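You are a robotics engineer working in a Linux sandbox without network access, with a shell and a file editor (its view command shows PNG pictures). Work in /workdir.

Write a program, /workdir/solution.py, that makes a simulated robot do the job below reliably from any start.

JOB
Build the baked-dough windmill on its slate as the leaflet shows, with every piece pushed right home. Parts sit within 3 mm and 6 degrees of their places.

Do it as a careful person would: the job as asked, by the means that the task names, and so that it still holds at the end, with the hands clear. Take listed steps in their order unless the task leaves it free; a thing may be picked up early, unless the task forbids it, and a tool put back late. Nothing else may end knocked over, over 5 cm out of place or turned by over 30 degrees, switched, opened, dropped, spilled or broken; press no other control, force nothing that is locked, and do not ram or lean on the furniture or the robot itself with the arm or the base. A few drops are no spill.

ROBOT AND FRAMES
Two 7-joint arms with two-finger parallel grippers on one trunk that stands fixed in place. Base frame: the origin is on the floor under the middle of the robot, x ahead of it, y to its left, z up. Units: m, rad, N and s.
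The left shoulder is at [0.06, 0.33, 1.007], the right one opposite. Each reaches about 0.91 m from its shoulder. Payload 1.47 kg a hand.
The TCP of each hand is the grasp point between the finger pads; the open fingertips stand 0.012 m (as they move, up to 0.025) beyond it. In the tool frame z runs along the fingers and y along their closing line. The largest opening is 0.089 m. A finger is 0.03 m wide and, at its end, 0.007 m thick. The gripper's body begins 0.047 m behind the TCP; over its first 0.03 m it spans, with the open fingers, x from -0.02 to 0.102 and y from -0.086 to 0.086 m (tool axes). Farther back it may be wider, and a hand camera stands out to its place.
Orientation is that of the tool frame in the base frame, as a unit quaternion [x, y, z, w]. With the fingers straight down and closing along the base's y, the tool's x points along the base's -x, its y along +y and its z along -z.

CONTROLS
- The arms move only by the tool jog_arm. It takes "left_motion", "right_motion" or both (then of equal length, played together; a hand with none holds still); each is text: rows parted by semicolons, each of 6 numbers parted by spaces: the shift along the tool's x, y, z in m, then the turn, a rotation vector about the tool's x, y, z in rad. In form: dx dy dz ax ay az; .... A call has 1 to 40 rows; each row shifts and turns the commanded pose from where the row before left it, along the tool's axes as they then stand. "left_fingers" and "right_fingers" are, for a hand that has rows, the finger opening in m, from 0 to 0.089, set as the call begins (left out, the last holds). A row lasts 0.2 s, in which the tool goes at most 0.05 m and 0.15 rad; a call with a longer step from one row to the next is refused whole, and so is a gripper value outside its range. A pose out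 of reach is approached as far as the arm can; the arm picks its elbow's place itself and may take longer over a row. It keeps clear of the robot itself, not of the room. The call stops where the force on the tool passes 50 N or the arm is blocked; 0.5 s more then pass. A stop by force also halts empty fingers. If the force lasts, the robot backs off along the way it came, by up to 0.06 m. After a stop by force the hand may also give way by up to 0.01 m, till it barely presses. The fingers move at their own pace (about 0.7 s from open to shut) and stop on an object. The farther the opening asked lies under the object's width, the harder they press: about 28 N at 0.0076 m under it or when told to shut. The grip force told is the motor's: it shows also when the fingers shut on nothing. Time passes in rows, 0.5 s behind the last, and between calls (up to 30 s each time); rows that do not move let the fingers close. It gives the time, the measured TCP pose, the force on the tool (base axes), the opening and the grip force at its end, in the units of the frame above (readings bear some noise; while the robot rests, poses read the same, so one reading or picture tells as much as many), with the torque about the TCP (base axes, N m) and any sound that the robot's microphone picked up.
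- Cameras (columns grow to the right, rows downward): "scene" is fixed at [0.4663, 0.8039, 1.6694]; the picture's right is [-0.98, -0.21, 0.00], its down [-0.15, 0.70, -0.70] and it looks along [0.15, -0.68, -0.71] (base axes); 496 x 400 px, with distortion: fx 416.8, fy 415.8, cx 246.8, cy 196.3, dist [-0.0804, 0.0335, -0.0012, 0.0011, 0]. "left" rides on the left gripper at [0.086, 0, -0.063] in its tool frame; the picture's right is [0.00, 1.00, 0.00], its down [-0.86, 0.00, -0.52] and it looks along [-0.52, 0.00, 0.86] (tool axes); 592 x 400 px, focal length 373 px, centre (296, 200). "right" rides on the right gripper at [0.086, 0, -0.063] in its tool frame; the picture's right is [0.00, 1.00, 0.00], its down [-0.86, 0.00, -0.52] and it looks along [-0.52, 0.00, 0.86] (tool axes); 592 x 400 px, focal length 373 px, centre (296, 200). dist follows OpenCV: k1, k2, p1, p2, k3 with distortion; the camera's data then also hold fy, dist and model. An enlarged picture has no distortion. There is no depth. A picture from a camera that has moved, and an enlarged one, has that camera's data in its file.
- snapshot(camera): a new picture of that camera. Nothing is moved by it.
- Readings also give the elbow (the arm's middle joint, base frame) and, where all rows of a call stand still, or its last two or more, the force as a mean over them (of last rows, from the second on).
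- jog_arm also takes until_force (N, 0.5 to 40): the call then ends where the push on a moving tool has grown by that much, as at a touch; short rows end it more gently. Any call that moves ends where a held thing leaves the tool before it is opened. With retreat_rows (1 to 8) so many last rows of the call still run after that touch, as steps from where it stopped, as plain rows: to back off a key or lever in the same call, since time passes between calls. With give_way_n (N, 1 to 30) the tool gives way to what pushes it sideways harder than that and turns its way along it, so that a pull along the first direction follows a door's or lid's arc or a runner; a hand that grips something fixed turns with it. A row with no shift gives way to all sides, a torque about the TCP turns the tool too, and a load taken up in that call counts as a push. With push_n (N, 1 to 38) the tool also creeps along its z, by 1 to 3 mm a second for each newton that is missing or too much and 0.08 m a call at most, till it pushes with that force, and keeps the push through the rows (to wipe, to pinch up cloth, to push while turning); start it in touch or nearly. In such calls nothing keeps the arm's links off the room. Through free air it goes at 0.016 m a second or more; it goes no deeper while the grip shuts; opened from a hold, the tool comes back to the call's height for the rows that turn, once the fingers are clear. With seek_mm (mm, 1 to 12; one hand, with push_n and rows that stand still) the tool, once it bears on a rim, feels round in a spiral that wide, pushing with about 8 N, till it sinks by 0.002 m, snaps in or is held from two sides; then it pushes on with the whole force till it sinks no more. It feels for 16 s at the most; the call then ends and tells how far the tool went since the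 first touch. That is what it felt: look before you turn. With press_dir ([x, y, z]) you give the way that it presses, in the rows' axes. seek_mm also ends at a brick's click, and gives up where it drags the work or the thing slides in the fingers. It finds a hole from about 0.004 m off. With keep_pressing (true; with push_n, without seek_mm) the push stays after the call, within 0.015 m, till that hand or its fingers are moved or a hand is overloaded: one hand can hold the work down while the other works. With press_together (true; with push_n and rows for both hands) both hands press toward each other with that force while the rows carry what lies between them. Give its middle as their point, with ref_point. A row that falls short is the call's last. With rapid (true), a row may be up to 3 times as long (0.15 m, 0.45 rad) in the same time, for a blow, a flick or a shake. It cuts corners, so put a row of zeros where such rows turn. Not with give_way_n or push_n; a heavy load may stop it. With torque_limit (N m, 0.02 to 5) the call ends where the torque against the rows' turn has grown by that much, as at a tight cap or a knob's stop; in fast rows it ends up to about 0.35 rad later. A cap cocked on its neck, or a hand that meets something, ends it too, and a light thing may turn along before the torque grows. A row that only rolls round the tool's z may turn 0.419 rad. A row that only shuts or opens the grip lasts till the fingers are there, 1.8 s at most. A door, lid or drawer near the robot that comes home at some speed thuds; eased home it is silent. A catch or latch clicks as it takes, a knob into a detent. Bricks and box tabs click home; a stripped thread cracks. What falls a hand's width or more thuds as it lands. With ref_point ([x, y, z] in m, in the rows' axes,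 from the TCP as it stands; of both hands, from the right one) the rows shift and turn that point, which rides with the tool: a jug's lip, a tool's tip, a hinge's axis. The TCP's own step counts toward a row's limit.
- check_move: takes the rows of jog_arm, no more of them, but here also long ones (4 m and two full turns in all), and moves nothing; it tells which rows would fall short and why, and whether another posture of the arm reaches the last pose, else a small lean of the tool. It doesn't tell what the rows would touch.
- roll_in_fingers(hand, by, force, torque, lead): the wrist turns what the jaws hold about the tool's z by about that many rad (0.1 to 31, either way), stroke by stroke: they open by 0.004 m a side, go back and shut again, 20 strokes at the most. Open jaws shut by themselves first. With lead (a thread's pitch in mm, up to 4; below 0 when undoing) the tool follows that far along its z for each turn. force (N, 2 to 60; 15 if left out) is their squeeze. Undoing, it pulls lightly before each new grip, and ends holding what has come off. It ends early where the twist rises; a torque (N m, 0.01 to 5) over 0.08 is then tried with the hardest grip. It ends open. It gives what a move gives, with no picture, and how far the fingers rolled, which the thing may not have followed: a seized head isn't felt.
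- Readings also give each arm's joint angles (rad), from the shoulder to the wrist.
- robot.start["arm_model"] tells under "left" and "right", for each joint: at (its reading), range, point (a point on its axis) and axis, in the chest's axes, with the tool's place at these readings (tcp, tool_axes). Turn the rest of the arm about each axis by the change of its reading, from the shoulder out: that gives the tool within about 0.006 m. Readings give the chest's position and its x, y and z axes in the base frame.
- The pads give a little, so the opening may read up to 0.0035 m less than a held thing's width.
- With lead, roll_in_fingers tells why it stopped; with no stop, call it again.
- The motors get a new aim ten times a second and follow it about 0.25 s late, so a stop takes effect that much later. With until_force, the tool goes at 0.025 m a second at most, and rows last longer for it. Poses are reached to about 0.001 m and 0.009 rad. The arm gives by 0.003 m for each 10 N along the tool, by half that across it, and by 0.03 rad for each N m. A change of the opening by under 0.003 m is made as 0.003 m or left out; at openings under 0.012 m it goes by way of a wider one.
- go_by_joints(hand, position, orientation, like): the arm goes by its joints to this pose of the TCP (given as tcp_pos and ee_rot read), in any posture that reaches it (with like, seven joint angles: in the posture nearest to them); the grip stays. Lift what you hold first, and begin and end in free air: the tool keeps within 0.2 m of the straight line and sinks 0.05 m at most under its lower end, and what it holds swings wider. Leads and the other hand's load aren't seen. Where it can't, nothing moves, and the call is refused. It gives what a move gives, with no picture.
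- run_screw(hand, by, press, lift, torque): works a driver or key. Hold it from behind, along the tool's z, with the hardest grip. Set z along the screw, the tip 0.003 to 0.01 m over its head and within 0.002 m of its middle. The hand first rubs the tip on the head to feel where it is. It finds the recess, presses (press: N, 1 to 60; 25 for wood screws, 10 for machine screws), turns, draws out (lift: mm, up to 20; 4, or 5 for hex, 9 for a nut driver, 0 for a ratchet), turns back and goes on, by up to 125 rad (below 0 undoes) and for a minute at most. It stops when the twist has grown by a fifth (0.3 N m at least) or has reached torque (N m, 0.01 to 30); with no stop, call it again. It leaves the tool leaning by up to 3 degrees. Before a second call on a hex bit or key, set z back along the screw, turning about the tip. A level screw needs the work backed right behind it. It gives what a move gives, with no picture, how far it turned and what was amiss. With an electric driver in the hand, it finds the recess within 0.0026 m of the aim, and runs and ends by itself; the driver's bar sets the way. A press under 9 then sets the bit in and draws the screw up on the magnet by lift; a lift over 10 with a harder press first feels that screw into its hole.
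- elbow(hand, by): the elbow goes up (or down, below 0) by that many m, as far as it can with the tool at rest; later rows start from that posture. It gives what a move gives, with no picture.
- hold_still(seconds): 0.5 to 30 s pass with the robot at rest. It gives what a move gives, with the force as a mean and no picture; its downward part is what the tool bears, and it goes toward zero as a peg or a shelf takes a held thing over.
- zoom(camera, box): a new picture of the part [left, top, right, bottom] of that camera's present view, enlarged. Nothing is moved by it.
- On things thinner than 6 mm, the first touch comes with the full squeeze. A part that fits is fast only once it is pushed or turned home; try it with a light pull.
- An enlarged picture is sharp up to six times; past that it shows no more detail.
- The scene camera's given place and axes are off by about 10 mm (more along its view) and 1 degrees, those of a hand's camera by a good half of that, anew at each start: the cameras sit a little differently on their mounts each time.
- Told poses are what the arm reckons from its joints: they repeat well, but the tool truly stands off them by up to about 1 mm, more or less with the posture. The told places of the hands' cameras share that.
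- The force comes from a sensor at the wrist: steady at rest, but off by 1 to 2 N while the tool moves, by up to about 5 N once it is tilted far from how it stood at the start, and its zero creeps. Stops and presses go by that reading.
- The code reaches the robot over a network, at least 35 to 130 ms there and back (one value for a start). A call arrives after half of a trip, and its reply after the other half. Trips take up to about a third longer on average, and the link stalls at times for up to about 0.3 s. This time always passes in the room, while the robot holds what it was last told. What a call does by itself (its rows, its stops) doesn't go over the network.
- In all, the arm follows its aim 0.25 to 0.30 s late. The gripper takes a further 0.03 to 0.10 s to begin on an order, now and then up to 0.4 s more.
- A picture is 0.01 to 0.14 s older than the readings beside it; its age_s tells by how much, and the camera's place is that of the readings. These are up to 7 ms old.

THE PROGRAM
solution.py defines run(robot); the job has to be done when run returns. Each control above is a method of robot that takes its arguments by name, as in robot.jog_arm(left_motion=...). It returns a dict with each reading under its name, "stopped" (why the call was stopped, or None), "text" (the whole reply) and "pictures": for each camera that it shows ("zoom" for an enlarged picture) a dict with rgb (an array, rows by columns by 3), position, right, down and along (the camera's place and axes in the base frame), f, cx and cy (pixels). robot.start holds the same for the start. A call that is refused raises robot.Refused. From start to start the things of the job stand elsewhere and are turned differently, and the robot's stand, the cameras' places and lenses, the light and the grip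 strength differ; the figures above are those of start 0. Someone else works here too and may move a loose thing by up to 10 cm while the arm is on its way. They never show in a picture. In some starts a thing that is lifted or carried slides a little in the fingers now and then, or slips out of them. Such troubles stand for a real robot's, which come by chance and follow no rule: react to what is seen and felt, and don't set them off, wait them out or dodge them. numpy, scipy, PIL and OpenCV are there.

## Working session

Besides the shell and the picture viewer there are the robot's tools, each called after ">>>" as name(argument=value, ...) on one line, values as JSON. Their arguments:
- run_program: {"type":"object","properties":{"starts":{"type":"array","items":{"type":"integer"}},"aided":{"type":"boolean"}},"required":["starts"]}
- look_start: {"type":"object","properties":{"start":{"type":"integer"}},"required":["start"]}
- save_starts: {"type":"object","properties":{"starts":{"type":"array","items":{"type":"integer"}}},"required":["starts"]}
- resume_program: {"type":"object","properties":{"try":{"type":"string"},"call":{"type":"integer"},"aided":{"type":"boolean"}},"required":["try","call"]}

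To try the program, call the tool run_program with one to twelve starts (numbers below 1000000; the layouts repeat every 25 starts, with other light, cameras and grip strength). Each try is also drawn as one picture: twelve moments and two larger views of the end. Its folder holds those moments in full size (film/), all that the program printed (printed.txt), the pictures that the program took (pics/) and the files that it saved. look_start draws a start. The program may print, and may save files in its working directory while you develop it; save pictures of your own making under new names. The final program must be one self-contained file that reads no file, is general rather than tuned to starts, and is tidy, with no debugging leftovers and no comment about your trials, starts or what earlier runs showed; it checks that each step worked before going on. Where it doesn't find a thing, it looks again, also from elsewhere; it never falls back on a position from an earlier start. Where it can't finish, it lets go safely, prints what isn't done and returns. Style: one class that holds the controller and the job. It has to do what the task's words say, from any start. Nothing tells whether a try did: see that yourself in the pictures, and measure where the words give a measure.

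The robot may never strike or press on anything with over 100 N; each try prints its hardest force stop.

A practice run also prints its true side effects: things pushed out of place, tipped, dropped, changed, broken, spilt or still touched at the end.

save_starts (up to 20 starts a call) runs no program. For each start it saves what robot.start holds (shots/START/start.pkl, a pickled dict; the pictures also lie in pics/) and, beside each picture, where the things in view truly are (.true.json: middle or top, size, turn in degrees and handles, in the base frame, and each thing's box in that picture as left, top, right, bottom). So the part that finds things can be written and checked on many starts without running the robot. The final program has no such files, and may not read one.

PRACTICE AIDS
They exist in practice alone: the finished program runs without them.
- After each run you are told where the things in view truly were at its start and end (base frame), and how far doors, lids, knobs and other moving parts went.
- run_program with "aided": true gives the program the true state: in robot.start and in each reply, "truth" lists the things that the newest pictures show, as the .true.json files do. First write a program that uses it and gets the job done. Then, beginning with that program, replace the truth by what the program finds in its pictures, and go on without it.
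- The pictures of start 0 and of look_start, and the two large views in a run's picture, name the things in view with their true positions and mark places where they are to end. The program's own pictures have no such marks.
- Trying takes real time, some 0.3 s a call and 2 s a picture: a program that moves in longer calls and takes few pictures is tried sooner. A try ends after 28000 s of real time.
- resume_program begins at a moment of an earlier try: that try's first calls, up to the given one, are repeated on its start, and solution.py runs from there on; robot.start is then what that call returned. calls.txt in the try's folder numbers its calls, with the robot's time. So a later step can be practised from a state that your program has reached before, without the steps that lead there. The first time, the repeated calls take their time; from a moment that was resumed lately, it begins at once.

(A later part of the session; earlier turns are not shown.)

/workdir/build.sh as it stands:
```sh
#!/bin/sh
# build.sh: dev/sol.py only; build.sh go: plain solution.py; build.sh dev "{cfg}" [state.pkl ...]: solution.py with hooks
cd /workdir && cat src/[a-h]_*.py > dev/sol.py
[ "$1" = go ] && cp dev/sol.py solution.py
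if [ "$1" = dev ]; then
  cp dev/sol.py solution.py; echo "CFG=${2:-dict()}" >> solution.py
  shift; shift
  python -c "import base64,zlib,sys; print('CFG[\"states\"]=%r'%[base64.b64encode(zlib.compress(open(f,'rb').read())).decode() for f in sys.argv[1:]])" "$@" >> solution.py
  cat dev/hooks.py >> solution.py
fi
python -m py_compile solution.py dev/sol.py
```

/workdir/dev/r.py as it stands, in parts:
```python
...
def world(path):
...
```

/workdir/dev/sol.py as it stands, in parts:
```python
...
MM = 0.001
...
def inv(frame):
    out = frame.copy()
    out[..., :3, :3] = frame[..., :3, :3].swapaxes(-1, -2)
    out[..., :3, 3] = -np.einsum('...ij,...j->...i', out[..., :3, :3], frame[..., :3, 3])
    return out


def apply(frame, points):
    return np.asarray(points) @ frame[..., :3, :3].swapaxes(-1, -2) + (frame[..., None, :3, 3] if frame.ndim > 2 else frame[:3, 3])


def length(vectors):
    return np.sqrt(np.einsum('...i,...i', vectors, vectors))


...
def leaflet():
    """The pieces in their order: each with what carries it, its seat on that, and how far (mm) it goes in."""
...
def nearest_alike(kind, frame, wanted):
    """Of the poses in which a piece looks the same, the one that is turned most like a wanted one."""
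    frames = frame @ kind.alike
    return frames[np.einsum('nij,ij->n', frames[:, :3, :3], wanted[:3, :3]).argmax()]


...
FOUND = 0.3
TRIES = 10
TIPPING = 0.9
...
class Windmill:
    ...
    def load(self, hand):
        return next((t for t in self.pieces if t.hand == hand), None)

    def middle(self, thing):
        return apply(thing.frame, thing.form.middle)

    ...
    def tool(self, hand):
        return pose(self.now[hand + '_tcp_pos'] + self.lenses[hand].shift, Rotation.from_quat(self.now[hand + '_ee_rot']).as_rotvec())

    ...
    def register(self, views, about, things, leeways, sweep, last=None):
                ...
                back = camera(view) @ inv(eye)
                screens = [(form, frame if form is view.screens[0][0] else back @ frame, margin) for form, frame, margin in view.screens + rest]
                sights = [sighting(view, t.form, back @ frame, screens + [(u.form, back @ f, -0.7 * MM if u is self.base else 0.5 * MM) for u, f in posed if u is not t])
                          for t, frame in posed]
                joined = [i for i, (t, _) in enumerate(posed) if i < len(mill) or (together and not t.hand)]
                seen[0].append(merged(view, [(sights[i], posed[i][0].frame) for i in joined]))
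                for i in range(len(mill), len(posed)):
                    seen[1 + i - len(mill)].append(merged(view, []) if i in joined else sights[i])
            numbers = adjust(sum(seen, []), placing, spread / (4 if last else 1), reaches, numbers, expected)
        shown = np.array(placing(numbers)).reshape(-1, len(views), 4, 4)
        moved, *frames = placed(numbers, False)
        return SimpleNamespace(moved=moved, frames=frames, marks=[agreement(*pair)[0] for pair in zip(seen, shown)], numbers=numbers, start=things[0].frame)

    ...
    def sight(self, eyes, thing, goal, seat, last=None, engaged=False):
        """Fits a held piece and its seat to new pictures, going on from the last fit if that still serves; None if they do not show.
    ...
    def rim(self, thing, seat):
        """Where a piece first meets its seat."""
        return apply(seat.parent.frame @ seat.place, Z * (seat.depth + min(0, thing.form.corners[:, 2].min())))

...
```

```bash
cd /workdir && sed -i 's|placing, spread / (4 if last else 1), reaches|placing, spread / (KT if last else KF), reaches|' src/g_main.py && sed -i 's/^TRIES = 10/TRIES = 10\nKF, KT = 1, 4/' src/g_main.py && ./build.sh && cat > dev/q2.py <<'EOF'
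# statistics of sight sequences for several settings: q2.py RUNDIR...
from r import *
import sol,collections
np.set_printoptions(precision=1,suppress=True,linewidth=220)
SET=eval(sys.argv[1]); R={k:collections.defaultdict(list) for k in SET}
for d in sys.argv[2:]:
  last={}; seq={}
  for p in sorted(glob.glob(d+'/s*_reg.pkl')+glob.glob(d+'/s*_route.pkl')):
    if 'route' in p: last={}; continue
    s=pickle.load(open(p,'rb')); t0=s['things'][s['i'][0]]
    if not t0['hand'] or (last and len(seq[SET[0]])>=3): continue
    try: w,V,s=world(p)
    except KeyError: break
    th=w.all[s['i'][0]]; w.slides=lambda *a:[]
    if not last: grasp=th.grasp
    th.grasp=grasp; th.frame=w.tool(th.hand)@grasp
    opts=[SimpleNamespace(parent=par,place=pl,depth=dp*MM) for n,c,pl,dp in leaflet() if n==th.name for par in w.built if par.name==c]
    if not opts: continue
    seat=min(opts,key=lambda o:length(w.rim(th,o)-s['args'][0]))
    if length(w.rim(th,seat)-s['args'][0])>.005 or apply(inv(seat.parent.frame@seat.place),w.middle(th))[2]-th.form.middle[2]<seat.depth: continue
    goal=nearest_alike(th.kind,seat.parent.frame@seat.place,th.frame); new=not last
    for k in SET:
        sol.KF,sol.KT=k; it=iter(V); w.look=lambda *a:next(it)
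        if new: seq[k]=[]; R[k][th.name].append(seq[k])
        fit=w.sight([v.hand for v in V],th,goal,seat,last.get(k))
        if fit: last[k]=fit; seq[k].append([*fit.numbers[12:15]*1000,*np.degrees(fit.numbers[15:18]),*fit.home[:3,3]*1000,*fit.marks[:2]])
for name in R[SET[0]]:
    print(f'{name[:10]:10}',end=' ')
    for k in SET:
        S=[np.array(q) for q in R[k][name] if q]; A=np.vstack(S); j=[np.abs(np.diff(q[:,6:9],axis=0)) for q in S if len(q)>1]
        print('| rot',np.sqrt((A[:,3:6]**2).mean(0)),'jump %.2f'%(np.sqrt((np.vstack(j)**2).mean()) if j else 0),'m %.2f'%A[:,10].mean(),end=' ')
    print()
EOF
(python dev/q2.py "[(1,4),(3,8),(6,12)]" runs/022_start1 runs/022_start103 > /tmp/a.txt & python dev/q2.py "[(1,4),(3,8),(6,12)]" runs/022_start105 runs/022_start110 > /tmp/b.txt; wait); cat /tmp/a.txt /tmp/b.txt
```

```text
two-window | rot [0.2 0.8 0.4] jump 0.17 m 0.63 | rot [0.1 0.3 0.2] jump 0.15 m 0.59 | rot [0.  0.2 0.3] jump 0.18 m 0.54 
door wall  | rot [0.1 0.4 0.3] jump 0.17 m 0.65 | rot [0.2 0.2 0.3] jump 0.16 m 0.64 | rot [0.1 0.1 0.4] jump 0.14 m 0.59 
one-window | rot [0.2 0.2 0.3] jump 0.16 m 0.61 | rot [0.1 0.1 0.5] jump 0.10 m 0.60 | rot [0.  0.1 0.6] jump 0.11 m 0.60 
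flour sack | rot [0.1 0.8 0.3] jump 0.14 m 0.75 | rot [0.1 0.2 0.2] jump 0.13 m 0.72 | rot [0.  0.1 0. ] jump 0.14 m 0.59 
doorstep   | rot [0.3 2.9 0.4] jump 0.98 m 0.50 | rot [0.1 0.1 0.1] jump 0.33 m 0.54 | rot [0.  0.1 0. ] jump 0.21 m 0.52 
wheat shea | rot [0.  0.3 0. ] jump 0.00 m 0.56 | rot [0.1 0.1 0. ] jump 0.00 m 0.51 | rot [0. 0. 0.] jump 0.00 m 0.49 
picket fen | rot [0.3 0.4 0.5] jump 0.17 m 0.52 | rot [0.1 0.1 0.4] jump 0.21 m 0.51 | rot [0.  0.  0.4] jump 0.21 m 0.47 
gallery de | rot [0.1 0.5 0.2] jump 0.00 m 0.63 | rot [0.  0.4 0.2] jump 0.00 m 0.61 | rot [0.1 0.2 0. ] jump 0.00 m 0.53 
large stor | rot [0.  0.4 0.3] jump 0.10 m 0.65 | rot [0.1 0.1 0.2] jump 0.11 m 0.64 | rot [0.1 0.1 0.1] jump 0.12 m 0.47 
medium sto | rot [0.1 0.5 0.3] jump 0.13 m 0.66 | rot [0.1 0.1 0.3] jump 0.16 m 0.61 | rot [0.1 0.  0.2] jump 0.15 m 0.48 
small stor | rot [0.3 1.6 0.5] jump 0.12 m 0.66 | rot [0.1 1.  0.3] jump 0.10 m 0.60 | rot [0.  0.2 0.1] jump 0.10 m 0.39 
roof       | rot [0.1 1.3 0.1] jump 0.15 m 0.69 | rot [0.1 0.4 0.2] jump 0.08 m 0.67 | rot [0.1 0.2 0.2] jump 0.08 m 0.59 
finial     | rot [0.7 0.3 0.6] jump 0.35 m 0.71 | rot [0.2 0.2 0.2] jump 0.16 m 0.66 | rot [0.  0.1 0. ] jump 0.22 m 0.60 
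axle       | rot [0.2 0.4 0.3] jump 0.22 m 0.72 | rot [0.1 0.3 0.3] jump 0.23 m 0.71 | rot [0.  0.1 0.3] jump 0.21 m 0.68 
dark sail  | rot [0.1 0.4 0.1] jump 0.44 m 0.49 | rot [0.1 0.1 0.1] jump 0.39 m 0.49 | rot [0.1 0.  0. ] jump 0.30 m 0.48 
light sail | rot [0.3 0.1 0.5] jump 0.07 m 0.48 | rot [0.  0.2 0. ] jump 0.17 m 0.41 | rot [0.  0.1 0.1] jump 0.12 m 0.37 
hub cap    | rot [1.1 1.4 0.8] jump 1.30 m 0.60 | rot [0.1 0.5 0. ] jump 1.21 m 0.47 | rot [0.  0.1 0. ] jump 1.21 m 0.42 
two-window | rot [0.1 0.1 0.3] jump 0.00 m 0.62 | rot [0.  0.1 0.3] jump 0.00 m 0.60 | rot [0.  0.1 0.3] jump 0.00 m 0.54 
door wall  | rot [0.2 0.1 0.3] jump 0.19 m 0.63 | rot [0.2 0.2 0.5] jump 0.14 m 0.62 | rot [0.1 0.1 0.5] jump 0.14 m 0.57 
one-window | rot [0.1 0.3 0.3] jump 0.00 m 0.66 | rot [0.  0.2 0.3] jump 0.00 m 0.65 | rot [0.  0.1 0.3] jump 0.00 m 0.59 
flour sack | rot [0.2 0.9 0.3] jump 0.20 m 0.73 | rot [0.  0.3 0. ] jump 0.18 m 0.71 | rot [0.  0.1 0. ] jump 0.11 m 0.67 
doorstep   | rot [0.1 1.4 0.1] jump 0.16 m 0.64 | rot [0.  0.6 0.1] jump 0.10 m 0.62 | rot [0.  0.2 0.1] jump 0.08 m 0.59 
picket fen | rot [0.2 0.3 0.4] jump 0.22 m 0.56 | rot [0.1 0.1 0.3] jump 0.18 m 0.54 | rot [0.  0.1 0.3] jump 0.15 m 0.49 
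gallery de | rot [0.1 0.2 0.1] jump 0.09 m 0.63 | rot [0.1 0.2 0.2] jump 0.13 m 0.60 | rot [0.  0.1 0.1] jump 0.20 m 0.55 
large stor | rot [0.7 0.3 0.4] jump 0.11 m 0.64 | rot [0.3 0.1 0.5] jump 0.13 m 0.60 | rot [0.1 0.1 0.2] jump 0.15 m 0.57 
medium sto | rot [0.3 0.8 0.4] jump 0.12 m 0.63 | rot [0.2 0.3 0.3] jump 0.19 m 0.59 | rot [0.  0.2 0.1] jump 0.35 m 0.47 
small stor | rot [0.1 0.7 0.1] jump 0.00 m 0.64 | rot [0.1 0.4 0.2] jump 0.00 m 0.62 | rot [0.  0.1 0. ] jump 0.00 m 0.47 
roof       | rot [0.2 0.9 0. ] jump 0.09 m 0.67 | rot [0.1 0.4 0.1] jump 0.12 m 0.65 | rot [0.  0.1 0.2] jump 0.08 m 0.56 
finial     | rot [0.1 0.2 0.1] jump 0.27 m 0.69 | rot [0. 0. 0.] jump 0.31 m 0.66 | rot [0. 0. 0.] jump 0.32 m 0.63 
axle       | rot [0.7 0.2 0.2] jump 0.16 m 0.70 | rot [0.1 0.3 0.2] jump 0.14 m 0.67 | rot [0.  0.2 0.2] jump 0.21 m 0.64 
dark sail  | rot [0.3 0.1 0.2] jump 0.20 m 0.50 | rot [0.1 0.2 0.2] jump 0.16 m 0.48 | rot [0.  0.2 0.1] jump 0.14 m 0.46 
light sail | rot [0.1 0.2 0.5] jump 0.16 m 0.48 | rot [0.1 0.1 0.6] jump 0.19 m 0.45 | rot [0.  0.1 0.5] jump 0.17 m 0.41 
hub cap    | rot [0.7 0.8 0.7] jump 0.20 m 0.60 | rot [0.2 0.3 0.1] jump 0.16 m 0.52 | rot [0.1 0.1 0. ] jump 0.18 m 0.42 
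```

```bash
cd /workdir && wc -l src/*.py && ls runs | tail -20
```

```text
   213 src/a_geom.py
    77 src/b_arm.py
   134 src/c_parts.py
   199 src/d_sight.py
   221 src/e_hunt.py
   134 src/f_plan.py
   826 src/g_main.py
  1804 total
017_start117
017_start120
017_start123
018_start1
018_start100
018_start105
019_start1
019_start100
019_start103
019_start105
019_start110
019_start120
020_start1
021_start1
022_start1
022_start100
022_start103
022_start105
022_start110
022_start120
```

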